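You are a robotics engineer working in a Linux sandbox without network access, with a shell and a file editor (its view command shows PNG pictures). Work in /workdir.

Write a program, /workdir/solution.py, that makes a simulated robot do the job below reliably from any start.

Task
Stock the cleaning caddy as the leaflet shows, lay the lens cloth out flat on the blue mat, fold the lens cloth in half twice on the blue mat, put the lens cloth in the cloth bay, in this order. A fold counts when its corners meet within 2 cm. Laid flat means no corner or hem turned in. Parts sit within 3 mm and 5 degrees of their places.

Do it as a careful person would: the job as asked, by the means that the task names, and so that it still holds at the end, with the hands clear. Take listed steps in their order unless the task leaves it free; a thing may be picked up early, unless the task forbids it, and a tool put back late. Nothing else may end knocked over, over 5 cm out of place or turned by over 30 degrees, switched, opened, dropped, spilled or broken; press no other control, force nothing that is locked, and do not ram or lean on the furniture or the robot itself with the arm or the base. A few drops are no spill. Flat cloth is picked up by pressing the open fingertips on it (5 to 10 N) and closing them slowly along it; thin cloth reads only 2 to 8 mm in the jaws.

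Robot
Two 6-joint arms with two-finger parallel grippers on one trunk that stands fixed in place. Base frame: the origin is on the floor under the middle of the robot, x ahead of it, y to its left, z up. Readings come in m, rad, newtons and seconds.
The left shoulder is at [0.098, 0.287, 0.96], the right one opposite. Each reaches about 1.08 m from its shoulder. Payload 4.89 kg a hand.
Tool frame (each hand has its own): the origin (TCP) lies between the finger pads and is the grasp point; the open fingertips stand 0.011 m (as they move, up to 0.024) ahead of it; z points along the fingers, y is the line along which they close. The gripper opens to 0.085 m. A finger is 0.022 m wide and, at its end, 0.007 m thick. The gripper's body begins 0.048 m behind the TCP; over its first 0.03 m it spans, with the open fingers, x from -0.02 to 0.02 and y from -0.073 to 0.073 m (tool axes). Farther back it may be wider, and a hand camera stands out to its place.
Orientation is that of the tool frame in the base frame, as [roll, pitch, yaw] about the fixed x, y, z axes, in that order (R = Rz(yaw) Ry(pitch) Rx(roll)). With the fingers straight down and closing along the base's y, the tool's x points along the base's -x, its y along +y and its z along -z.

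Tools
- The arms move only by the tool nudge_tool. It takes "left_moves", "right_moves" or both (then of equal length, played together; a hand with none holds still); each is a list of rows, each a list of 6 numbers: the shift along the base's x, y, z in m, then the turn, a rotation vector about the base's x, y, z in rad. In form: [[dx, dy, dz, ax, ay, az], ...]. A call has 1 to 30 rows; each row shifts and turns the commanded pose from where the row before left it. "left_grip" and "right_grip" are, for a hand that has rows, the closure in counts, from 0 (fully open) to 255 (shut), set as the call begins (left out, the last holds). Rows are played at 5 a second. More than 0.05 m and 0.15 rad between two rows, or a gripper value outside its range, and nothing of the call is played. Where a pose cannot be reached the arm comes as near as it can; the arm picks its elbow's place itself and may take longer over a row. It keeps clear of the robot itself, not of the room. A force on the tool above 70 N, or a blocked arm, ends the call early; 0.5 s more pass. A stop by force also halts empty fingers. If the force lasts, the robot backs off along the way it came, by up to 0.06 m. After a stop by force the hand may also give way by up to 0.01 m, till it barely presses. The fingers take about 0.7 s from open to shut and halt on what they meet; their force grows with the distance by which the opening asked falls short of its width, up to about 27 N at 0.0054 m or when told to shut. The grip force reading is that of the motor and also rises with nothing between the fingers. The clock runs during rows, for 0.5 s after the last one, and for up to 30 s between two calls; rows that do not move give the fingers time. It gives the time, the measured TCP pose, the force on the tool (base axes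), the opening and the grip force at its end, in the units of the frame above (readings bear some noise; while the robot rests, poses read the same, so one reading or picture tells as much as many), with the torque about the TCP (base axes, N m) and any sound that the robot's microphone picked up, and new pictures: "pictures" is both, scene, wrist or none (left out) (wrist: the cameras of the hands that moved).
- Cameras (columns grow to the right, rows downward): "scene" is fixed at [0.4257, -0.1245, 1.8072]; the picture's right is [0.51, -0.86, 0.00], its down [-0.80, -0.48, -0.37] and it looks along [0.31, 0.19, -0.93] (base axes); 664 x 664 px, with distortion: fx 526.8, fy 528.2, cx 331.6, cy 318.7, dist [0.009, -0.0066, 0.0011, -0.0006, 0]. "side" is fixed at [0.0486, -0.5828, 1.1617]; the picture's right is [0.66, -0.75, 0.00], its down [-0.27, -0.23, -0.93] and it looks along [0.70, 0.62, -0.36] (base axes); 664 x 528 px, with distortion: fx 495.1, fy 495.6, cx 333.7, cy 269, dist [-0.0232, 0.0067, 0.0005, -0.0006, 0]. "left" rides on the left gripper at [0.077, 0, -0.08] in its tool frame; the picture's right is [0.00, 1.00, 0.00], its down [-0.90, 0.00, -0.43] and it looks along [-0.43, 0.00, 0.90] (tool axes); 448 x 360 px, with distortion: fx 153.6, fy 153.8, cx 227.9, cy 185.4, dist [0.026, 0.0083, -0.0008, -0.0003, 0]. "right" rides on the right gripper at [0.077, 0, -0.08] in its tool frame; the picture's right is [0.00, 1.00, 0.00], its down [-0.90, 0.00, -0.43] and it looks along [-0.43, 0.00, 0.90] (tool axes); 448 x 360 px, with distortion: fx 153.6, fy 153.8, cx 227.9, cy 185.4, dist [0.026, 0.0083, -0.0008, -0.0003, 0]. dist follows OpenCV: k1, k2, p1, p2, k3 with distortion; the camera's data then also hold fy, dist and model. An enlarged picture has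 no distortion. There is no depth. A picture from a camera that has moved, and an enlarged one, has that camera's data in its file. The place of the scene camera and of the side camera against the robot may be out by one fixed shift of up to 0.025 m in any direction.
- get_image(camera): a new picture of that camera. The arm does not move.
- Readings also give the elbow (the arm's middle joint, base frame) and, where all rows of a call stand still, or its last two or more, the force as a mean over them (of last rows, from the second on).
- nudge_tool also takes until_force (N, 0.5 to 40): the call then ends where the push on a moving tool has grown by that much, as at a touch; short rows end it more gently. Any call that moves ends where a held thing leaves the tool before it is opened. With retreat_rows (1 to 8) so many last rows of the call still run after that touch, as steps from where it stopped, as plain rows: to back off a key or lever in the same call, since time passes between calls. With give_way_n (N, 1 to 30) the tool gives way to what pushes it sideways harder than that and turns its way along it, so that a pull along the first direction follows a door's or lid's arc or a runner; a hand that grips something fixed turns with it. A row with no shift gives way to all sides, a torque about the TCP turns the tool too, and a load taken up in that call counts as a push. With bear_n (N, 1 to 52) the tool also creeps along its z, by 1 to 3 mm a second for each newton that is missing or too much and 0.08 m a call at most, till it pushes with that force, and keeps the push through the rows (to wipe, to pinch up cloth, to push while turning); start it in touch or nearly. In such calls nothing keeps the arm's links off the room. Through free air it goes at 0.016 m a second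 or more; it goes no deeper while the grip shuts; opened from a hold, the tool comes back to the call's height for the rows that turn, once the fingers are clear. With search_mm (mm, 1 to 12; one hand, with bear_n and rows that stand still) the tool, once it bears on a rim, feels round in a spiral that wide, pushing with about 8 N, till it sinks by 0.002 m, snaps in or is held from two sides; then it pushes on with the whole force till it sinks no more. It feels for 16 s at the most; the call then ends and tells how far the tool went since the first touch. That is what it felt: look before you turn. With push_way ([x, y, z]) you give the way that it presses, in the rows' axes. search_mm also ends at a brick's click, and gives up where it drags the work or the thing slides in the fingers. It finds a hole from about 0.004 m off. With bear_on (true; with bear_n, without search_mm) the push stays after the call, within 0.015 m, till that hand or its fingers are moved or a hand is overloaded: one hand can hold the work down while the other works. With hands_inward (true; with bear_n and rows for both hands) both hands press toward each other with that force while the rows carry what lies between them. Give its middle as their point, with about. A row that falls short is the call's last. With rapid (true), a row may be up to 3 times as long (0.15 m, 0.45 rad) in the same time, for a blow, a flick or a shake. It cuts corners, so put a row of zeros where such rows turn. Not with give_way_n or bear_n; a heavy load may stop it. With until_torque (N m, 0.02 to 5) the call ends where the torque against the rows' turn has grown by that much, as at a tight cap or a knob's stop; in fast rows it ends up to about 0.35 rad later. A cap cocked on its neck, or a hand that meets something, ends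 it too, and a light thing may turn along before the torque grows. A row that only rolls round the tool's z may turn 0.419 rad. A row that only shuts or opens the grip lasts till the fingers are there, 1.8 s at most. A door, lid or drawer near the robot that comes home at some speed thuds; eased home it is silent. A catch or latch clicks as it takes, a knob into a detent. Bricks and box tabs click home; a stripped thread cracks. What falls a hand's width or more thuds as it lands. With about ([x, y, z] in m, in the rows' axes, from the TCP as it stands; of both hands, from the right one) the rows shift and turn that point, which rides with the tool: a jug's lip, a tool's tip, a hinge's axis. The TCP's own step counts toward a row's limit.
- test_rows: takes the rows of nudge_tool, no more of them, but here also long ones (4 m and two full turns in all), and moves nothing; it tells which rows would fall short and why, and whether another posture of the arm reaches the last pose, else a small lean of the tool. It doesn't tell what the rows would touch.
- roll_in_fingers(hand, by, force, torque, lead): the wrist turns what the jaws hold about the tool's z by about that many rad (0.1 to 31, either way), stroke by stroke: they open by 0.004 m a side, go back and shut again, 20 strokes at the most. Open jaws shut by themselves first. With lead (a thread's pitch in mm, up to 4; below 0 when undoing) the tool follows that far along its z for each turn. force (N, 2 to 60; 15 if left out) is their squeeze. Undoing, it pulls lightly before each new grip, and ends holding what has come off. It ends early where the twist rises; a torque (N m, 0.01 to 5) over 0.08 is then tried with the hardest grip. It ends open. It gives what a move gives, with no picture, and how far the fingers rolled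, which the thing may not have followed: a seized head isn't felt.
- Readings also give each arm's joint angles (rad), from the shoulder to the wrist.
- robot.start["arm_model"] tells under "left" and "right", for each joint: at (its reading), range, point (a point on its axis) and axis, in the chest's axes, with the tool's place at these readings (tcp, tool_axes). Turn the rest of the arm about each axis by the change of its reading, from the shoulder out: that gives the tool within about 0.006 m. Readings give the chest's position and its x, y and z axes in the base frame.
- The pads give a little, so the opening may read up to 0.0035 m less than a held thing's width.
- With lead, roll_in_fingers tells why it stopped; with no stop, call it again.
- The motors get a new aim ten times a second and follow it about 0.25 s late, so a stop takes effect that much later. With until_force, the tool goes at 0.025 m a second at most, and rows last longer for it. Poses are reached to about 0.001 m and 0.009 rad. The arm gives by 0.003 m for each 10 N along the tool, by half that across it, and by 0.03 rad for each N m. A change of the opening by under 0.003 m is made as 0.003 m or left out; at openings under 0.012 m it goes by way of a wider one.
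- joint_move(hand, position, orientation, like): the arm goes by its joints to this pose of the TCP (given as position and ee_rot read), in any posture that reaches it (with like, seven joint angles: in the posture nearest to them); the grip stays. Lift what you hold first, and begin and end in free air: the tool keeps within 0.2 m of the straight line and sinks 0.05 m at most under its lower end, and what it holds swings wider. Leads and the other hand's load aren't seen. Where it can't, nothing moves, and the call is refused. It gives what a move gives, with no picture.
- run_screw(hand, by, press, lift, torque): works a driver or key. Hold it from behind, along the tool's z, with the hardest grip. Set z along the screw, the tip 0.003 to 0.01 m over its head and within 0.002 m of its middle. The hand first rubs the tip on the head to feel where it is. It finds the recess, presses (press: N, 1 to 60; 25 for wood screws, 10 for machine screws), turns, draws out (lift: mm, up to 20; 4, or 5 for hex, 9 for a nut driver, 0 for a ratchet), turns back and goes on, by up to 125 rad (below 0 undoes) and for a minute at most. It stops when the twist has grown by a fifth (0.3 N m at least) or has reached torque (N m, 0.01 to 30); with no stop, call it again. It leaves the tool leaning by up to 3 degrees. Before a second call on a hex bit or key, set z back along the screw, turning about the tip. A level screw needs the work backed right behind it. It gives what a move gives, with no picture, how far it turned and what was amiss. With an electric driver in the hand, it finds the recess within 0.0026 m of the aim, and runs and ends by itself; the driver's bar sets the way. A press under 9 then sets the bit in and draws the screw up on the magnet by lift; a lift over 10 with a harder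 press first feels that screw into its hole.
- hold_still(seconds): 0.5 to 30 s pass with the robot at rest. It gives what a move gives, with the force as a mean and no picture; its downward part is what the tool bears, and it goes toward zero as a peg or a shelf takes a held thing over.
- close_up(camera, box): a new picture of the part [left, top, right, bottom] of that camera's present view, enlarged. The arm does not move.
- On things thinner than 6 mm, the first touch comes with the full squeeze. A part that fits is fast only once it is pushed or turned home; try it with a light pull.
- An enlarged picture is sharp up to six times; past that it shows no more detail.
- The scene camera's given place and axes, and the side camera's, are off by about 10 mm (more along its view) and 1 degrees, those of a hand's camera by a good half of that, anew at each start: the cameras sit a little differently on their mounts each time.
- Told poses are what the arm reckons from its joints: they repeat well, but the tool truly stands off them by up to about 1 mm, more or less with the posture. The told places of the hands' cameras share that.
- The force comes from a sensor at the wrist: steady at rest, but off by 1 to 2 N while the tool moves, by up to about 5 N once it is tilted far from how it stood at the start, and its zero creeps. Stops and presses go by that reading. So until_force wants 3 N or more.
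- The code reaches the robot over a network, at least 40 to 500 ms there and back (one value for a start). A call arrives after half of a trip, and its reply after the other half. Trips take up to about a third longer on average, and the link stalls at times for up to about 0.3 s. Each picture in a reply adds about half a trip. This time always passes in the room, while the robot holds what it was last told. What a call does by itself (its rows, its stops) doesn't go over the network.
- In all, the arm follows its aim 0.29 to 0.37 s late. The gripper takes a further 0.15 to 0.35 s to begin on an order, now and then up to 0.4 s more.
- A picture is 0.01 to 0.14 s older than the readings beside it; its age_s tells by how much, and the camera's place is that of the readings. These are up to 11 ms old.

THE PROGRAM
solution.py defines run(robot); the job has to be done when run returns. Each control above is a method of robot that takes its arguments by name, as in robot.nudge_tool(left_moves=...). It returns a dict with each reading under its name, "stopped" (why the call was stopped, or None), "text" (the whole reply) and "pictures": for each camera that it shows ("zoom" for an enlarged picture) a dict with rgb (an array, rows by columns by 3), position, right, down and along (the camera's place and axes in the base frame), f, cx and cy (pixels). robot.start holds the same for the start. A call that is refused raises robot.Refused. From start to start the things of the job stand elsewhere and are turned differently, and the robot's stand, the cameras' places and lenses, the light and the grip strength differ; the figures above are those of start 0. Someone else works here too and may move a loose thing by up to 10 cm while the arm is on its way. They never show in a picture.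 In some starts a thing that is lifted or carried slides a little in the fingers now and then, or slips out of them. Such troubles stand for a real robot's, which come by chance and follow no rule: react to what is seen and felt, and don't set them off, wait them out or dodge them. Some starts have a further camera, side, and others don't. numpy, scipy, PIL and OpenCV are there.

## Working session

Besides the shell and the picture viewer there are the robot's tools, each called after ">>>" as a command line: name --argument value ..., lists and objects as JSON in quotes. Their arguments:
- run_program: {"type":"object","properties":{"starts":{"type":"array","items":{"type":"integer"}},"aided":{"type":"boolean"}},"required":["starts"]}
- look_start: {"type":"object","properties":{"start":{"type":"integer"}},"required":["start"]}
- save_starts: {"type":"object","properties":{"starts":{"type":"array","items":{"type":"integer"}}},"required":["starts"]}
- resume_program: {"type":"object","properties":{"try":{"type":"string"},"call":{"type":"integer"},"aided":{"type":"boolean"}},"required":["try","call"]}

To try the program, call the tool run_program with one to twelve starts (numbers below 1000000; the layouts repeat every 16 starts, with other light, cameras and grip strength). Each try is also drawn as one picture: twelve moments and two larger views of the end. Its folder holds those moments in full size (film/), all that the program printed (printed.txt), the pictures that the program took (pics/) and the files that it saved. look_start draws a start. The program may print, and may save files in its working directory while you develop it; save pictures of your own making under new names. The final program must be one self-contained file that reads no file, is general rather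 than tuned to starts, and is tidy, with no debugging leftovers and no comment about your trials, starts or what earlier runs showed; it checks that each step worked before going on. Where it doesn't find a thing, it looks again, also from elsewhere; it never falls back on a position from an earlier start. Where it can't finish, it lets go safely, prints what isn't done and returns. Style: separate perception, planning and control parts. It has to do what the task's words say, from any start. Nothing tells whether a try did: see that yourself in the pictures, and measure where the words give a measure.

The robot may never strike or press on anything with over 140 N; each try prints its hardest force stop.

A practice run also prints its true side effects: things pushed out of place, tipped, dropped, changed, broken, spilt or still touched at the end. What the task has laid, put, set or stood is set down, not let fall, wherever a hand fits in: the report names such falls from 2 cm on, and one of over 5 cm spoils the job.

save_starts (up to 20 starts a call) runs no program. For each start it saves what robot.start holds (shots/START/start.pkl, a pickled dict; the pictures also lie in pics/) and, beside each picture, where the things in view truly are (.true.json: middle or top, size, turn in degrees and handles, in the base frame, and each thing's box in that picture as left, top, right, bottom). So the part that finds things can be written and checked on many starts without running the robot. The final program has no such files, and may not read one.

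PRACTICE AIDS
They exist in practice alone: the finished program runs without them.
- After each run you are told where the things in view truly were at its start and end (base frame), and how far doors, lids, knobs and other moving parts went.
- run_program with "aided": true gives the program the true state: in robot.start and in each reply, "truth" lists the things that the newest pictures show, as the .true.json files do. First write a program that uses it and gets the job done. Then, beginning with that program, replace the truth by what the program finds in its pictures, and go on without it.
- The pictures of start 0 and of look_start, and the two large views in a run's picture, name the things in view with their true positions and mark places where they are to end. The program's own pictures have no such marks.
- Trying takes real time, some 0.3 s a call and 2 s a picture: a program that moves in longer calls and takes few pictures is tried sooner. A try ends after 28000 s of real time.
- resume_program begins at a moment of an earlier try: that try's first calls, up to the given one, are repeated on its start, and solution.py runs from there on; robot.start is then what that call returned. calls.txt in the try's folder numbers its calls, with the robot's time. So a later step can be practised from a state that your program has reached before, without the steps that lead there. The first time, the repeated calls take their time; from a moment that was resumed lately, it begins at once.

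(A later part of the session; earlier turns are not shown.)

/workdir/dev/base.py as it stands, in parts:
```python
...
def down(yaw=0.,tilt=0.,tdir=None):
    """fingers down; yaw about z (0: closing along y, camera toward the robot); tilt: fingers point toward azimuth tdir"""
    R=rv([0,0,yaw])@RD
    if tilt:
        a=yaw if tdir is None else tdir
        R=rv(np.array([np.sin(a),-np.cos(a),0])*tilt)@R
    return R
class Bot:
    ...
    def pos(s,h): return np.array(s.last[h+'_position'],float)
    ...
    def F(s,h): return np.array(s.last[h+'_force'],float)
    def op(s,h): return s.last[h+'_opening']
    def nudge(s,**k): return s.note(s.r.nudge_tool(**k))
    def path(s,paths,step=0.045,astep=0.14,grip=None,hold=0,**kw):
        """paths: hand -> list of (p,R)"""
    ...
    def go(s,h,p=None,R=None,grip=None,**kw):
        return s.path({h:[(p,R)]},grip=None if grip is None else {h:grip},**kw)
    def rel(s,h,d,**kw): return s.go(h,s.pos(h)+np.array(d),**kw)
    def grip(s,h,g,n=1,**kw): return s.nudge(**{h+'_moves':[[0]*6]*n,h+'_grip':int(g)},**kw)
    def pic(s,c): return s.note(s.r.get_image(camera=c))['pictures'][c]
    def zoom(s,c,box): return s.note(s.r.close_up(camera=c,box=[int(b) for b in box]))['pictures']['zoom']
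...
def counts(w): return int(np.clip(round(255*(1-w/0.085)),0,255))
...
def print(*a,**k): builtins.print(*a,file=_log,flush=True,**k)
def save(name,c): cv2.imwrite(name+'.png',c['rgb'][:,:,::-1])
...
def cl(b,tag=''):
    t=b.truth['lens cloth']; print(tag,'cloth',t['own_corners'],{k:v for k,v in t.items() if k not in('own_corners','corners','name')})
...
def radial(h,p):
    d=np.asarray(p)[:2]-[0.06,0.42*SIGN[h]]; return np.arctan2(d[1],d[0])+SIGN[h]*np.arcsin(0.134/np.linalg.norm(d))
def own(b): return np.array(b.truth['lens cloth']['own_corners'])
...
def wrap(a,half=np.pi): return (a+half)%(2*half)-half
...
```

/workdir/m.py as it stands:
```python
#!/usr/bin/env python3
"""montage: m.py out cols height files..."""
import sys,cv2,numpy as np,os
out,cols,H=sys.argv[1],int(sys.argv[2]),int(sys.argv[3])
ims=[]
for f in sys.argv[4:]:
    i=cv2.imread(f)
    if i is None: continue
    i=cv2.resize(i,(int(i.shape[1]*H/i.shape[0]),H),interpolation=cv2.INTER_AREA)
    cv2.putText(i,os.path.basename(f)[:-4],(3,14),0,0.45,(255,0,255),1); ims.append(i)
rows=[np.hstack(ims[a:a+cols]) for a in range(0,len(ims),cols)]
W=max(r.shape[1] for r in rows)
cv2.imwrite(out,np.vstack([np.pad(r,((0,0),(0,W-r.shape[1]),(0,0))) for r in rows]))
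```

View /workdir/v/3.png

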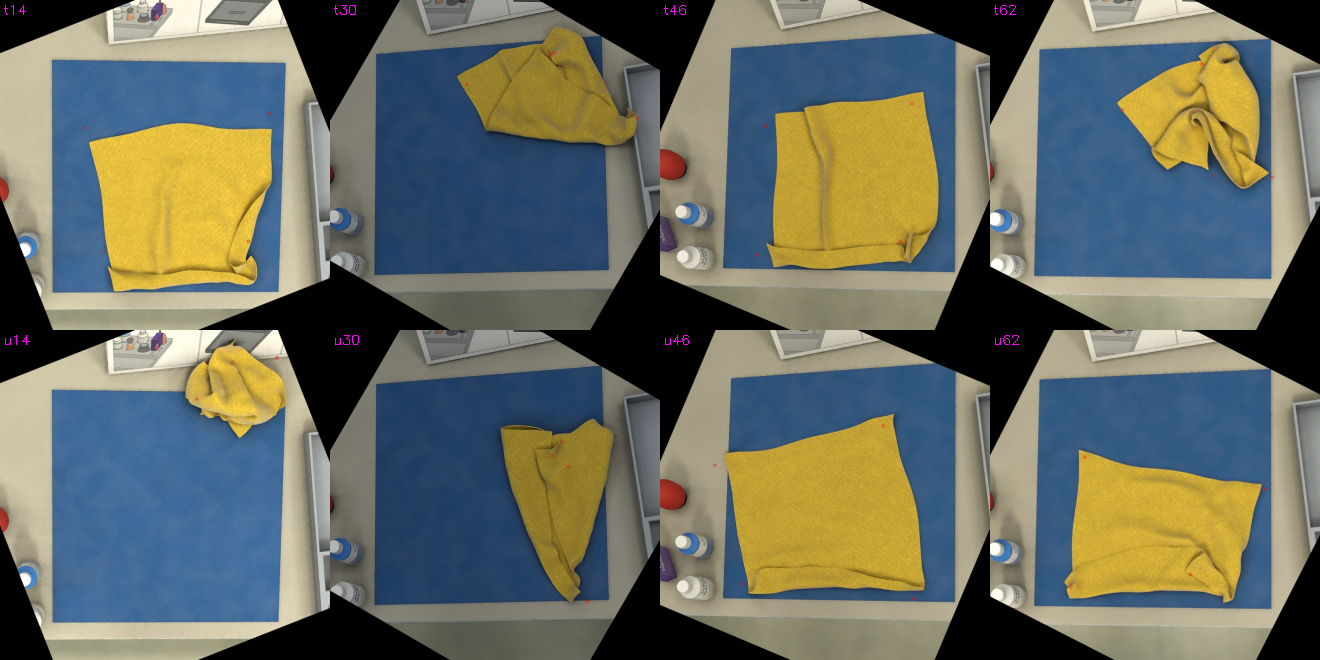

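```bash
cd /workdir; for s in 14 30 46 62; do d=runs/010_start$s; echo == $s; grep -v "changed by as much" $d/log.txt | cut -c1-250 | grep -v "cloth \[\[\|^pinched"; done; cat runs/010_start14/calls.txt | tr '\n' ';'; which gcc g++ cc
```

```text
== 14
 left t 17.4 [0.886  0.3428 0.7711] F [0.2 0.2 0.9] op 0.0019 ff 44.1
 left t 29.3 [0.8483 0.0391 1.1011] F [  1.6 -27.3  -2.1] op 0.0026 ff 43.6
 right t 29.3 [ 0.8482 -0.1908  1.1009] F [-0.8 27.2  1.8] op 0.0026 ff 44.1
 left t 65.9 [0.8505 0.0449 1.1006] F [ 0.5 -1.2 -0.8] op 0.0013 ff 3.6
 right t 65.9 [ 0.8506 -0.1956  1.1005] F [-0.4  0.4  0.4] op 0.0019 ff 43.3
stopped: stopped in row 6 (left hand): the held thing left the tool; the commanded pose is now the measured one
== 30
 left t 17.3 [0.8857 0.3441 0.7727] F [-0.2 -0.1 -0.3] op 0.0027 ff 30.2
 left t 29.6 [0.8478 0.0371 1.1015] F [  1.7 -37.    0.9] op 0.0035 ff 29.9
 right t 29.6 [ 0.8481 -0.1862  1.1   ] F [-1.1 36.8 -0.4] op 0.0053 ff 29.7
stopped: stopped in row 14 (left hand): the held thing left the tool; the commanded pose is now the measured one
stopped: stopped in row 19 (left hand): the arm was blocked (forearm on something outside); the commanded pose is now the measured one
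stopped: stopped in row 5 (left hand): the arm was blocked (forearm on something outside); the commanded pose is now the measured one
 left t 66.8 [0.8497 0.045  1.0995] F [-0.1  0.   0.7] op 0.0 ff 24.4
 right t 66.8 [ 0.8502 -0.1952  1.1   ] F [ 0.   0.  -0.3] op 0.002 ff 3.4
== 46
 left t 19.1 [0.887  0.3432 0.7731] F [0.2 0.1 0.2] op 0.0025 ff 36.6
 left t 32.9 [0.848  0.0407 1.1016] F [  0.9 -22.2  -0.3] op 0.0029 ff 36.9
 right t 32.9 [ 0.8485 -0.1911  1.1013] F [-0.6 22.8  0.4] op 0.0025 ff 37.1
 left t 75.0 [0.8493 0.0435 1.1003] F [ 0.7 -1.3 -0.6] op 0.0025 ff 36.9
 right t 75.0 [ 0.8497 -0.1956  1.0997] F [-0.1  1.1 -0.2] op 0.0025 ff 37.0
== 62
 left t 20.7 [0.8864 0.3451 0.7716] F [-0.4  0.8  0.4] op 0.0024 ff 15.8
 left t 34.6 [0.8469 0.035  1.1012] F [  3.8 -40.7  -2. ] op 0.0029 ff 42.8
 right t 34.6 [ 0.8484 -0.1864  1.1008] F [-3.  42.1  1.5] op 0.0044 ff 42.6
stopped: stopped in row 16 (right hand): the force on the tool passed its limit at 70 N (the readings are from after the stop); the commanded pose is now the measured one
 left t 69.3 [0.8497 0.0454 1.0995] F [0.1 1.4 0.1] op 0.0024 ff 18.1
 right t 69.3 [ 0.8495 -0.1955  1.0996] F [ 0.1  0.3 -0.7] op 0.0015 ff 42.9
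1 2.3 s nudge_tool;2 4.2 s nudge_tool;3 9.9 s nudge_tool;4 15.6 s nudge_tool;5 17.4 s nudge_tool;6 20.5 s nudge_tool;7 22.1 s nudge_tool;8 24.2 s nudge_tool;9 25.7 s nudge_tool;10 29.3 s nudge_tool;11 29.4 s close_up;12 35.6 s nudge_tool;13 38.6 s nudge_tool;14 39.9 s nudge_tool;15 43.0 s nudge_tool;16 43.1 s close_up;17 47.3 s nudge_tool;18 48.9 s nudge_tool;19 54.8 s nudge_tool;20 58.5 s nudge_tool;21 60.2 s nudge_tool;22 61.9 s nudge_tool;23 63.4 s nudge_tool;24 65.9 s nudge_tool;25 66.0 s close_up;26 67.9 s nudge_tool;27 69.8 s nudge_tool;28 71.2 s nudge_tool;29 76.4 s nudge_tool;30 76.5 s close_up;which: no gcc in (/usr/local/sbin:/usr/local/bin:/usr/sbin:/usr/bin:/sbin:/bin)
which: no g++ in (/usr/local/sbin:/usr/local/bin:/usr/sbin:/usr/bin:/sbin:/bin)
which: no cc in (/usr/local/sbin:/usr/local/bin:/usr/sbin:/usr/bin:/sbin:/bin)
```

```bash
cd /workdir && cat > dev/e9.py <<'EOF'
def run(robot):
    b=Bot(robot); h='right'; 
    def trial(tag,P,az,w,force=7,pic=False):
        yaw=radial(h,P)+wrap(az-np.pi/2-radial(h,P),np.pi/2); R=down(yaw)
        b.path({h:[([P[0],P[1],0.80],R),([P[0],P[1],0.769],R)]},grip={h:counts(w)})
        t0=b.last['clock']
        b.nudge(right_moves=[[0]*6]*2,bear_n=force); t1=b.last['clock']; z=b.pos(h)[2]; f=b.F(h)[2]
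        b.nudge(right_moves=[[0]*6]*1,bear_n=force,right_grip=255); t2=b.last['clock']
        s=f"{tag} w {w} z {z:.4f} F {f} t {t1-t0:.1f} {t2-t1:.1f} op {b.op(h)} ff {b.last['right_finger_force']}"
        if b.last['right_finger_force']<20:
            b.grip(h,255); s+=f" again: {b.op(h)} {b.last['right_finger_force']} t {b.last['clock']-t2:.1f}"
        if b.last['right_finger_force']<20:
            b.grip(h,254); b.grip(h,255); s+=f" 254: {b.op(h)} {b.last['right_finger_force']} t {b.last['clock']-t2:.1f}"
        b.rel(h,[0,0,0.035],step=0.02); z=b.zoom(h,[170,190,290,285]); save(tag,z)
        print(s,'lifted op',b.op(h),b.last['right_finger_force'],'top',b.truth['lens cloth']['top_z'])
        b.rel(h,[0,0,-0.032],step=0.02); b.grip(h,counts(0.04)); b.rel(h,[0,0,0.04])
    b.go(h,[0.7,-0.15,0.9]); b.pic(h)
    trial('a',[0.78,-0.05],0,0.016)
    trial('b',[0.76,-0.02],np.pi/2,0.022)
    trial('c',[0.80,-0.10],0.8,0.028)
    trial('d',[0.75,-0.12],0,0.022,force=4)
    for i,(w,ins) in enumerate([(0.022,0.008),(0.03,0.005),(0.03,0.012)]):
        b.pic(h); C=own(b); e=C[0]-C[1]; e/=np.linalg.norm(e); n=C[2]-C[1]; n/=np.linalg.norm(n)
        trial('efg'[i],C[1]+e*(w/2+0.007)+n*ins,np.arctan2(e[1],e[0]),w); cl(b)
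EOF
cat dev/base.py dev/e9.py > solution.py
```

```text
(no output)
```

>>> resume_program --try "010_start46" --call 30 --aided true

```text
start 46: the program ran to its end; ended at 215 s after 70 calls; force stops 0; side effects: none; picture: runs/011_start46/film.png
truly, at the start (base frame, m): cleaning caddy middle [0.79, -0.414, 0.755], turned 96.0 degrees; lens cleaner bottle middle [0.714, 0.153, 0.786], turned -45.0 degrees; rinse bottle middle [0.643, 0.147, 0.786], turned -80.0 degrees; air blower middle [0.799, 0.206, 0.801], turned -88.0 degrees; swab tube middle [0.646, 0.393, 0.782], turned -19.0 degrees; lens brush middle [0.775, 0.454, 0.787], turned 88.0 degrees; loupe middle [0.757, 0.372, 0.767], turned 134.0 degrees; lens tissue pack middle [0.684, 0.22, 0.776], turned -158.0 degrees; lens cloth middle [0.906, 0.259, 0.747], its own corners [[0.894, 0.351, 0.756], [0.889, 0.133, 0.741], [0.914, 0.297, 0.744], [0.916, 0.204, 0.757]], 35% lying open; blue mat top [0.818, -0.075, 0.742], turned -90.0 degrees; cloth bay top [0.855, -0.406, 0.744], turned 96.0 degrees
truly, at the end (base frame, m): cleaning caddy middle [0.79, -0.414, 0.755], turned 96.0 degrees; lens cleaner bottle middle [0.714, 0.153, 0.786], turned -45.0 degrees; rinse bottle middle [0.643, 0.147, 0.786], turned -80.0 degrees; air blower middle [0.799, 0.206, 0.801], turned -88.0 degrees; swab tube middle [0.646, 0.393, 0.782], turned -19.0 degrees; lens brush middle [0.775, 0.454, 0.787], turned 88.0 degrees; loupe middle [0.757, 0.372, 0.767], turned 134.0 degrees; lens tissue pack middle [0.684, 0.22, 0.776], turned -158.0 degrees; lens cloth middle [0.759, -0.053, 0.744], its own corners [[0.876, 0.121, 0.742], [0.929, -0.156, 0.744], [0.655, -0.215, 0.756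], [0.673, 0.065, 0.745]], 86% lying open; blue mat top [0.818, -0.075, 0.742], turned -90.0 degrees; cloth bay top [0.855, -0.406, 0.744], turned 96.0 degrees; leaflet middle [1.152, -0.174, 0.873], turned -84.0 degrees
```

```bash
cd /workdir; d=$(ls -d runs/*/ | tail -1); echo $d; cat $d/log.txt | cut -c1-200; ./m.py v/3.png 4 240 $d/[a-g].png
```

```text
runs/011_start46/
a w 0.016 z 0.7680 F 9.7 t 1.4 2.5 op 0.0 ff 29.1 lifted op 0.0 29.6 top 0.758
b w 0.022 z 0.7678 F 7.8 t 1.4 2.3 op 0.0 ff 30.1 lifted op 0.0 30.1 top 0.758
c w 0.028 z 0.7675 F 7.6 t 1.5 6.0 op 0.0011 ff 1.4 again: 0.0011 1.5 t 1.3 254: 0.0011 0.9 t 3.7 lifted op 0.0004 0.1 top 0.758
d w 0.022 z 0.7678 F 4.1 t 1.4 2.4 op 0.0 ff 29.8 lifted op 0.0 29.6 top 0.758
e w 0.022 z 0.7682 F 6.9 t 1.4 2.5 op 0.0 ff 29.7 lifted op 0.0 29.3 top 0.758
 cloth [[0.876, 0.121, 0.742], [0.927, -0.166, 0.744], [0.655, -0.215, 0.756], [0.673, 0.065, 0.745]] {'centre': [0.759, -0.053, 0.744], 'top_z': 0.758, 'lies_open': 0.86}
f w 0.03 z 0.7680 F 5.8 t 1.5 6.1 op 0.0011 ff 2.2 again: 0.0011 1.9 t 1.3 254: 0.0011 2.2 t 3.8 lifted op 0.0007 0.1 top 0.758
 cloth [[0.876, 0.121, 0.742], [0.929, -0.162, 0.744], [0.655, -0.215, 0.756], [0.673, 0.065, 0.745]] {'centre': [0.759, -0.053, 0.744], 'top_z': 0.758, 'lies_open': 0.86}
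g w 0.03 z 0.7679 F 7.1 t 1.4 6.1 op 0.0014 ff 0.2 again: 0.0014 0.1 t 1.1 254: 0.0014 0.0 t 3.6 lifted op 0.0 29.4 top 0.758
 cloth [[0.876, 0.121, 0.742], [0.929, -0.156, 0.744], [0.655, -0.215, 0.756], [0.673, 0.065, 0.745]] {'centre': [0.759, -0.053, 0.744], 'top_z': 0.758, 'lies_open': 0.86}
```

View /workdir/v/3.png

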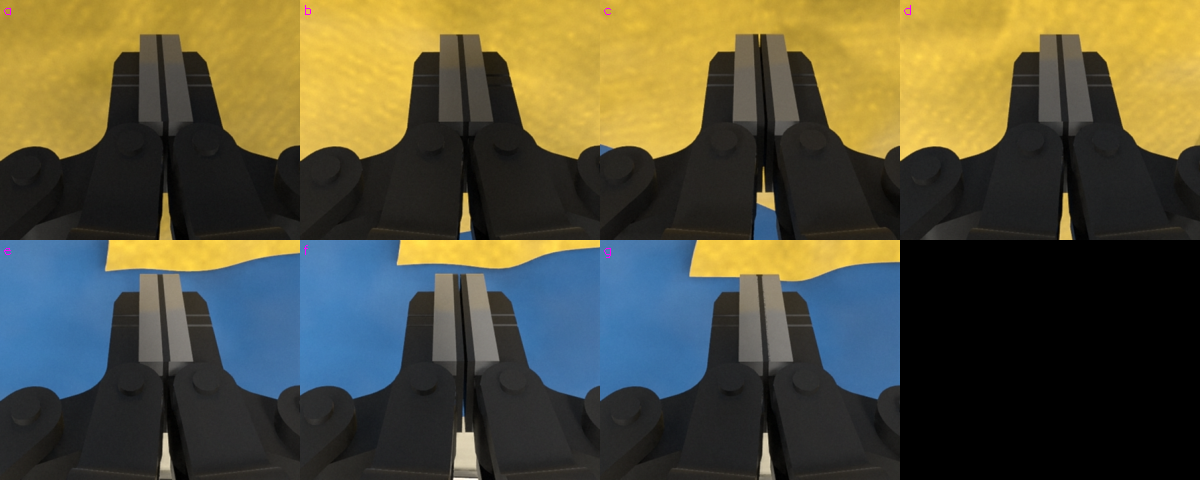

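```bash
cd /workdir && ls && ls dev runs && cat dev/base.py && cat m.py
```

```text
dev
m.py
pics
runs
shots
solution.py
start0
v
dev:
base.py
e1.py
e2.py
e3.py
e4.py
e5.py
e6.py
e7.py
e8.py
e9.py

runs:
002_start5
003_start5
004_start14
005_start14
005_start30
006_start14
007_start14
008_start16
008_start19
008_start22
008_start24
008_start29
008_start31
009_start110
009_start126
009_start14
009_start142
009_start30
009_start46
009_start62
009_start78
009_start94
010_start14
010_start30
010_start46
010_start62
011_start46
import numpy as np, cv2, pickle, time
from scipy.spatial.transform import Rotation as Rot
np.set_printoptions(precision=4, suppress=True, linewidth=160)
UP=np.array([0,0,1.])
def rv(v): return Rot.from_rotvec(np.asarray(v,float)).as_matrix()
def logR(R): return Rot.from_matrix(R).as_rotvec()
RD=np.diag([-1.,1,-1])
def down(yaw=0.,tilt=0.,tdir=None):
    """fingers down; yaw about z (0: closing along y, camera toward the robot); tilt: fingers point toward azimuth tdir"""
    R=rv([0,0,yaw])@RD
    if tilt:
        a=yaw if tdir is None else tdir
        R=rv(np.array([np.sin(a),-np.cos(a),0])*tilt)@R
    return R
class Bot:
    def __init__(s,robot):
        s.r=robot; s.last=dict(robot.start); s.truth={}
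        s.note(robot.start)
    def note(s,r):
        for t in r.get('truth',[]) or []: s.truth[t['name']]=t
        for k,v in r.items():
            if k.startswith(('left_','right_','clock')): s.last[k]=v
        return r
    def pos(s,h): return np.array(s.last[h+'_position'],float)
    def R(s,h): return Rot.from_euler('xyz',s.last[h+'_ee_rot']).as_matrix()
    def F(s,h): return np.array(s.last[h+'_force'],float)
    def op(s,h): return s.last[h+'_opening']
    def nudge(s,**k): return s.note(s.r.nudge_tool(**k))
    def path(s,paths,step=0.045,astep=0.14,grip=None,hold=0,**kw):
        """paths: hand -> list of (p,R)"""
        n=len(next(iter(paths.values())))
        cur={h:(s.pos(h),s.R(h)) for h in paths}; rows={h:[] for h in paths}
        for i in range(n):
            d={}
            for h in paths:
                p,R=paths[h][i]; p=cur[h][0] if p is None else np.asarray(p,float); R=cur[h][1] if R is None else R
                d[h]=(p-cur[h][0],logR(R@cur[h][1].T)); cur[h]=(p,R)
            m=max(1,max(int(np.ceil(max(np.linalg.norm(a)/step,np.linalg.norm(b)/astep))) for a,b in d.values()))
            for h in paths: rows[h]+=[list(np.r_[d[h][0],d[h][1]]/m)]*m
        for h in paths: rows[h]+=[[0]*6]*hold
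        N=len(next(iter(rows.values())))
        pics=kw.pop('pictures',None)
        for a in range(0,N,30):
            k={h+'_moves':[[float(x) for x in r] for r in rows[h][a:a+30]] for h in paths}
            if grip: k.update({h+'_grip':int(g) for h,g in grip.items()})
            if pics and a+30>=N: k['pictures']=pics
            r=s.nudge(**k,**kw)
            if r['stopped']: print('stopped:',r['stopped']); break
        return r
    def go(s,h,p=None,R=None,grip=None,**kw):
        return s.path({h:[(p,R)]},grip=None if grip is None else {h:grip},**kw)
    def rel(s,h,d,**kw): return s.go(h,s.pos(h)+np.array(d),**kw)
    def grip(s,h,g,n=1,**kw): return s.nudge(**{h+'_moves':[[0]*6]*n,h+'_grip':int(g)},**kw)
    def pic(s,c): return s.note(s.r.get_image(camera=c))['pictures'][c]
    def zoom(s,c,box): return s.note(s.r.close_up(camera=c,box=[int(b) for b in box]))['pictures']['zoom']
    def st(s,h,tag=''): print(tag,h,'t',s.last['clock'],s.pos(h),'F',s.F(h),'op',s.op(h),'ff',s.last[h+'_finger_force'])
def proj(c,P):
    P=np.atleast_2d(P)-c['position']; z=P@c['along']; x=P@c['right']/z; y=P@c['down']/z
    if 'dist' in c:
        k1,k2,p1,p2,k3=c['dist']; r2=x*x+y*y; g=1+k1*r2+k2*r2*r2+k3*r2**3
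        x,y=x*g+2*p1*x*y+p2*(r2+2*x*x),y*g+p1*(r2+2*y*y)+2*p2*x*y
    return np.c_[c['f']*x+c['cx'],c.get('fy',c['f'])*y+c['cy']]
def boxat(c,P,rad):
    u=proj(c,P)[0]; r=rad*c['f']/((np.array(P)-c['position'])@c['along']); H,W=c['rgb'].shape[:2]
    r=min(r,H/2-1); x=np.clip(u[0],r,W-r); y=np.clip(u[1],r,H-r)
    return [x-r,y-r,x+r,y+r]
def counts(w): return int(np.clip(round(255*(1-w/0.085)),0,255))
import builtins
_log=open('log.txt','w')
def print(*a,**k): builtins.print(*a,file=_log,flush=True,**k)
def save(name,c): cv2.imwrite(name+'.png',c['rgb'][:,:,::-1])
def look(b,name,P,rad,cams=('scene','side')):
    ims=[]
    for c in cams:
        z=b.zoom(c,boxat(b.r.start['pictures'][c],P,rad))['rgb']; ims.append(cv2.resize(z,(int(z.shape[1]*400/z.shape[0]),400),interpolation=cv2.INTER_AREA))
    cv2.imwrite(name+'.png',np.hstack(ims)[:,:,::-1])
def cl(b,tag=''):
    t=b.truth['lens cloth']; print(tag,'cloth',t['own_corners'],{k:v for k,v in t.items() if k not in('own_corners','corners','name')})
def pinch(b,hs,force=7,pics=None):
    """hs: hands, each a little over the cloth"""
    for h in hs:
        b.rel(h,[0,0,-0.05],step=0.005,until_force=3)
        b.nudge(**{h+'_moves':[[0]*6]*2,'bear_n':force})
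        b.nudge(**{h+'_moves':[[0]*6]*1,'bear_n':force,h+'_grip':255}); b.st(h,'pinched')
SIGN={'left':1,'right':-1}
def ik(h,p,R):
    """returns (stretch of the arm 0..1+, wrist roll, sine of wrist 2)"""
    s=SIGN[h]; base=np.array([0.06,0.42*s,0.96]); w2=np.asarray(p)-0.242*R[:,2]-base
    r=np.hypot(*w2[:2]); a=np.arctan2(w2[1],w2[0])+s*np.arcsin(min(1,0.134/r))
    u=np.array([np.cos(a),np.sin(a),0]); n=np.array([-u[1],u[0],0])
    a5=np.cross(R[:,2],n); sn=np.linalg.norm(a5); a5/=sn
    w1=w2-0.1*a5
    roll=np.arctan2(np.cross(-a5,R[:,0])@R[:,2],-a5@R[:,0])
    return np.hypot(w1@u,w1[2])/0.817, roll, sn
def radial(h,p):
    d=np.asarray(p)[:2]-[0.06,0.42*SIGN[h]]; return np.arctan2(d[1],d[0])+SIGN[h]*np.arcsin(0.134/np.linalg.norm(d))
def own(b): return np.array(b.truth['lens cloth']['own_corners'])
import os
def variant(): return int(os.getcwd().split('start')[-1].split('_')[0])//16
def park(b): b.path({'left':[([0.42,0.5,1.05],down(0))],'right':[([0.42,-0.5,1.05],down(0))]})
def top(b,name,P=None,rad=0.27):
    P=b.truth['blue mat']['top'] if P is None else P
    z=b.zoom('scene',boxat(b.r.start['pictures']['scene'],P,rad)); cl(b,name)
    for i,u in enumerate(proj(z,own(b))): cv2.circle(z['rgb'],(int(u[0]),int(u[1])),3,(255,0,0),1)
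    a=np.arctan2(z['right'][0],-z['right'][1]); H=z['rgb'].shape[0]
    cv2.imwrite(name+'.png',cv2.warpAffine(z['rgb'],cv2.getRotationMatrix2D((H/2,H/2),np.degrees(a),1),(H,H))[:,:,::-1])
def refresh(b): b.zoom('scene',[0,0,664,664])
def hangB(b):
    A=own(b)[0]; P=A+[-0.02,-0.025,0]
    b.path({'right':[([0.55,-0.35,1.0],None)],'left':[([P[0],P[1],0.92],down(-0.8))]},grip={'left':counts(0.05)})
    b.go('left',[P[0],P[1],0.785]); pinch(b,['left'])
    H=np.array([0.75,0.0,1.22])
    b.path({'left':[([0.87,0.3,1.0],down(-0.3,0.4)),(H,down(radial('left',H),1.0))]},step=0.035,hold=5); refresh(b)
    C=own(b); T=C[np.argmin(C[:,2])]; R=down(radial('right',T),1.5)
    b.go('right',T+[0,0,0.015]-0.10*R[:,2],R,grip=0,pictures='wrist'); T=own(b)[np.argmin(C[:,2])]
    b.go('right',T+[0,0,0.015]+0.003*R[:,2],R,step=0.03); b.grip('right',255); b.st('right')
    b.path({'left':[([0.75,0.1,1.15],None)],'right':[([0.75,-0.05,1.12],None)]},step=0.03)
    b.grip('left',0); b.path({'left':[([0.62,0.35,1.15],None)],'right':[([0.75,-0.05,1.22],None)]},step=0.04,hold=3); refresh(b); cl(b,'hang')
def fit(h,p,yaw,t0=0.0,lim=0.975):
    for t in np.arange(t0,1.5,0.03):
        R=down(yaw,t,radial(h,p))
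        if ik(h,p,R)[0]<lim: break
    return R
def wrap(a,half=np.pi): return (a+half)%(2*half)-half
def pinch_at(b,h,P,close_az,w=0.05,force=7,z=0.742):
    """close_az: azimuth of the closing line"""
    yaw=radial(h,P)+wrap(close_az-np.pi/2-radial(h,P),np.pi/2)
    p=np.array([P[0],P[1],z+0.035]); R=fit(h,p,yaw)
    tilt=np.arccos(-R[2,2])
    if tilt>0.02: R=down(radial(h,P),tilt); yaw=radial(h,P)
    tip=np.array([P[0],P[1],z]); p=tip-0.023*R[:,2]+[0,0,0.011*np.sin(tilt)]
    b.path({h:[(p+[0,0,0.10],R),(p+[0,0,0.014],R)]},grip={h:counts(w)})
    b.rel(h,[0,0,-0.03],step=0.005,until_force=3)
    b.nudge(**{h+'_moves':[[0]*6]*2,'bear_n':force,h+'_grip':255,'push_way':[0,0,-1]}); b.st(h,'pinched tilt %.2f'%tilt)
    return yaw
def liftlay(b,yaws,sep,c,xe=0.66,x0=0.99):
    """yaws: the hands' yaws that put the held line along y"""
    def both(x,z,w): return {h:[(np.array([x,c+SIGN[h]*w/2,z]),fit(h,[x,c+SIGN[h]*w/2,z],yaws[h]))] for h in SIGN}
    b.path({h:[(b.pos(h)+[0,0,0.12],fit(h,b.pos(h)+[0,0,0.12],yaws[h]))] for h in SIGN},step=0.03)
    b.path(both(0.85,1.10,sep),step=0.035,hold=2); refresh(b); cl(b,'lifted'); b.st('left'); b.st('right')
    P={h:[] for h in SIGN}
    for x,z in [(x0,1.08),(x0,1.04)]+[(x0+(xe-x0)*k,1.04+(0.769-1.04)*min(1,k*1.05)) for k in np.linspace(0.1,1,10)]:
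        for h,v in both(x,z,sep).items(): P[h]+=v
    b.path(P,step=0.03)
    b.path({h:[(None,None)] for h in SIGN},grip={h:counts(0.04) for h in SIGN},hold=2)
    b.path({h:[(b.pos(h)+[0,0,0.1],None)] for h in SIGN})
#!/usr/bin/env python3
"""montage: m.py out cols height files..."""
import sys,cv2,numpy as np,os
out,cols,H=sys.argv[1],int(sys.argv[2]),int(sys.argv[3])
ims=[]
for f in sys.argv[4:]:
    i=cv2.imread(f)
    if i is None: continue
    i=cv2.resize(i,(int(i.shape[1]*H/i.shape[0]),H),interpolation=cv2.INTER_AREA)
    cv2.putText(i,os.path.basename(f)[:-4],(3,14),0,0.45,(255,0,255),1); ims.append(i)
rows=[np.hstack(ims[a:a+cols]) for a in range(0,len(ims),cols)]
W=max(r.shape[1] for r in rows)
cv2.imwrite(out,np.vstack([np.pad(r,((0,0),(0,W-r.shape[1]),(0,0))) for r in rows]))
```

View /workdir/start0/pics/000_scene.png

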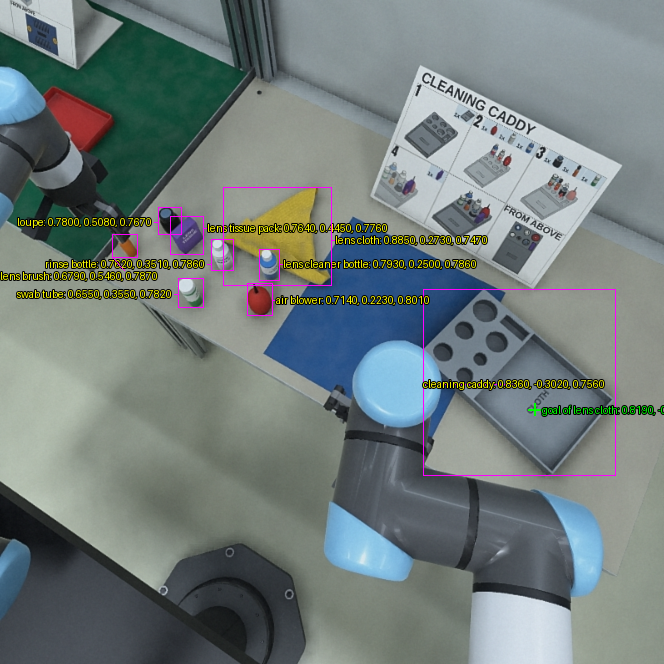

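```bash
cd /workdir && ls shots/0 shots/0/pics && python3 -c "
import json
d=json.load(open('shots/0/pics/000_scene.true.json'))
print(json.dumps(d)[:4000])
" ; ls runs/008_start16 runs/008_start16/pics | head -60; cat dev/e9.py; tail -5 runs/011_start46/calls.txt
```

```text
shots/0:
pics
start.pkl

shots/0/pics:
000_left.json
000_left.png
000_left.true.json
000_right.json
000_right.png
000_right.true.json
000_scene.json
000_scene.png
000_scene.true.json
000_side.json
000_side.png
000_side.true.json
{"time_s": 0.0, "things": [{"name": "cleaning caddy", "centre": [0.836, -0.302, 0.756], "size": [0.2, 0.33, 0.03], "yaw": -15.0, "tilt": 0, "foot_top_z": [0.74, 0.773], "box": [423, 289, 615, 475]}, {"name": "lens cleaner bottle", "centre": [0.793, 0.25, 0.786], "size": [0.036, 0.036, 0.091], "yaw": 87.0, "tilt": 0, "foot_top_z": [0.74, 0.831], "box": [259, 249, 279, 280]}, {"name": "rinse bottle", "centre": [0.762, 0.351, 0.786], "size": [0.036, 0.036, 0.091], "yaw": 49.0, "tilt": 0, "foot_top_z": [0.74, 0.831], "box": [211, 239, 233, 270]}, {"name": "air blower", "centre": [0.714, 0.223, 0.801], "size": [0.048, 0.048, 0.122], "yaw": 127.0, "tilt": 0, "foot_top_z": [0.74, 0.862], "box": [247, 283, 272, 315]}, {"name": "swab tube", "centre": [0.655, 0.355, 0.782], "size": [0.031, 0.031, 0.084], "yaw": 132.0, "tilt": 0, "foot_top_z": [0.74, 0.824], "box": [178, 278, 203, 307]}, {"name": "lens brush", "centre": [0.679, 0.546, 0.787], "size": [0.024, 0.024, 0.094], "yaw": -170.0, "tilt": 0, "foot_top_z": [0.74, 0.834], "box": [112, 234, 137, 257]}, {"name": "loupe", "centre": [0.78, 0.508, 0.767], "size": [0.042, 0.042, 0.055], "yaw": 140.0, "tilt": 0, "foot_top_z": [0.74, 0.795], "box": [158, 207, 181, 234]}, {"name": "lens tissue pack", "centre": [0.764, 0.445, 0.776], "size":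 [0.056, 0.022, 0.072], "yaw": -10.0, "tilt": 0, "foot_top_z": [0.74, 0.812], "box": [170, 216, 203, 254]}, {"name": "lens cloth", "centre": [0.885, 0.273, 0.747], "corners": [[0.823, 0.134, 0.76], [1.021, 0.264, 0.75], [1.017, 0.289, 0.741], [0.802, 0.38, 0.752]], "top_z": 0.768, "own_corners": [[0.877, 0.367, 0.756], [0.86, 0.147, 0.743], [0.894, 0.31, 0.744], [0.891, 0.218, 0.756]], "lies_open": 0.35, "box": [223, 187, 331, 285]}, {"name": "blue mat", "top": [0.818, -0.025, 0.742], "size": [0.38, 0.38], "yaw": -90.0}, {"name": "cloth bay", "top": [0.819, -0.366, 0.745], "size": [0.19, 0.188], "yaw": -15.0}]}
runs/008_start16:
calls.txt
data.pkl
film
film.png
log.txt
pics
printed.txt
solution.py

runs/008_start16/pics:
000_left.json
000_left.png
000_right.json
000_right.png
000_scene.json
000_scene.png
000_side.json
000_side.png
002_scene.json
002_scene.png
003_zoom.json
003_zoom.png
004_zoom.json
004_zoom.png
005_zoom.json
005_zoom.png
006_zoom.json
006_zoom.png
007_left.json
007_left.png
007_right.json
007_right.png
008_left.json
008_left.png
008_right.json
008_right.png
010_left.json
010_left.png
010_right.json
010_right.png
011_left.json
011_left.png
011_right.json
011_right.png
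013_zoom.json
013_zoom.png
014_zoom.json
014_zoom.png
def run(robot):
    b=Bot(robot); h='right'; 
    def trial(tag,P,az,w,force=7,pic=False):
        yaw=radial(h,P)+wrap(az-np.pi/2-radial(h,P),np.pi/2); R=down(yaw)
        b.path({h:[([P[0],P[1],0.80],R),([P[0],P[1],0.769],R)]},grip={h:counts(w)})
        t0=b.last['clock']
        b.nudge(right_moves=[[0]*6]*2,bear_n=force); t1=b.last['clock']; z=b.pos(h)[2]; f=b.F(h)[2]
        b.nudge(right_moves=[[0]*6]*1,bear_n=force,right_grip=255); t2=b.last['clock']
        s=f"{tag} w {w} z {z:.4f} F {f} t {t1-t0:.1f} {t2-t1:.1f} op {b.op(h)} ff {b.last['right_finger_force']}"
        if b.last['right_finger_force']<20:
            b.grip(h,255); s+=f" again: {b.op(h)} {b.last['right_finger_force']} t {b.last['clock']-t2:.1f}"
        if b.last['right_finger_force']<20:
            b.grip(h,254); b.grip(h,255); s+=f" 254: {b.op(h)} {b.last['right_finger_force']} t {b.last['clock']-t2:.1f}"
        b.rel(h,[0,0,0.035],step=0.02); z=b.zoom(h,[170,190,290,285]); save(tag,z)
        print(s,'lifted op',b.op(h),b.last['right_finger_force'],'top',b.truth['lens cloth']['top_z'])
        b.rel(h,[0,0,-0.032],step=0.02); b.grip(h,counts(0.04)); b.rel(h,[0,0,0.04])
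    b.go(h,[0.7,-0.15,0.9]); b.pic(h)
    trial('a',[0.78,-0.05],0,0.016)
    trial('b',[0.76,-0.02],np.pi/2,0.022)
    trial('c',[0.80,-0.10],0.8,0.028)
    trial('d',[0.75,-0.12],0,0.022,force=4)
    for i,(w,ins) in enumerate([(0.022,0.008),(0.03,0.005),(0.03,0.012)]):
        b.pic(h); C=own(b); e=C[0]-C[1]; e/=np.linalg.norm(e); n=C[2]-C[1]; n/=np.linalg.norm(n)
        trial('efg'[i],C[1]+e*(w/2+0.007)+n*ins,np.arctan2(e[1],e[0]),w); cl(b)
96 209.2 s nudge_tool
97 209.6 s close_up
98 211.3 s nudge_tool
99 213.6 s nudge_tool
100 214.8 s nudge_tool
```

```bash
cd /workdir && python3 -c "
import json,numpy as np
for s in range(16):
    d=json.load(open(f'shots/{s}/pics/000_scene.true.json'))
    d=d if isinstance(d,list) else d.get('things',d)
    t={x['name']:x for x in d}
    c=t['cleaning caddy']; m=t['blue mat']
    print(s,'mat',m.get('top') or m.get('middle'),'caddy',c.get('middle'),c.get('turn'),'cloth',t['lens cloth']['middle'])
    print('    ',{k[:8]:tuple(np.round(v['middle'][:2],2)) and [float(a) for a in np.round(v['middle'][:2],2)] for k,v in t.items() if k in('lens cleaner bottle','rinse bottle','air blower','swab tube','lens brush','loupe','lens tissue pack')})
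"; cat dev/e6.py | head -50
```

```text
def run(robot):
    b=Bot(robot); D={'start':robot.start}; t0=time.time()
    b.path({'left':[([0.42,0.55,1.05],down(0))],'right':[([0.42,-0.55,1.05],down(0))]})
    S=D['scene']=b.pic('scene'); T=dict(b.truth); D['truth']=T
    M=np.array(T['blue mat']['top']); C=np.array(T['cleaning caddy']['centre'])
    D['z_mat']=b.zoom('scene',boxat(S,M,0.30))
    D['z_items']=b.zoom('scene',boxat(S,M+[-0.02,0.40,0],0.30))
    D['z_caddy']=b.zoom('scene',boxat(S,C,0.22))
    D['z_cloth']=b.zoom('scene',boxat(S,T['lens cloth']['centre'],0.18))
    D['views']=[]
    for k,(dx,dy,z,yaw) in enumerate([(-0.12,0.22,1.0,-1.4),(-0.1,0.17,0.96,0),(-0.1,0.14,0.96,1.4)]):
        r=b.path({'left':[(M*[1,1,0]+[dx,dy,z],down(yaw))],'right':[(M*[1,1,0]+[dx,-dy,z],down(-yaw))]},pictures='wrist',hold=1)
        for h in ('left','right'):
            D['views'].append((h,b.pos(h),b.R(h),r['pictures'][h])); b.st(h)
    a=np.radians(T['cleaning caddy']['yaw']); H=C+rv([0,0,a])@[0,0.095,0]; H[2]=0.88; H[0]-=0.0
    I=np.array(T['rinse bottle']['centre']); I[2]=0.90
    r=b.path({'left':[(I,down(0))],'right':[(H,down(0))]},pictures='wrist',hold=1)
    for h in ('left','right'):
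        D['near_'+h]=(b.pos(h),b.R(h),r['pictures'][h],b.zoom(h,[128,60,328,220]))
    D['truth_end']=dict(b.truth)
    pickle.dump(D,open('data.pkl','wb')); print('real',t0,time.time())Traceback (most recent call last):
  File "<string>", line 8, in <module>
    print(s,'mat',m.get('top') or m.get('middle'),'caddy',c.get('middle'),c.get('turn'),'cloth',t['lens cloth']['middle'])
                                                                                                ~~~~~~~~~~~~~~~^^^^^^^^^^
KeyError: 'middle'
```

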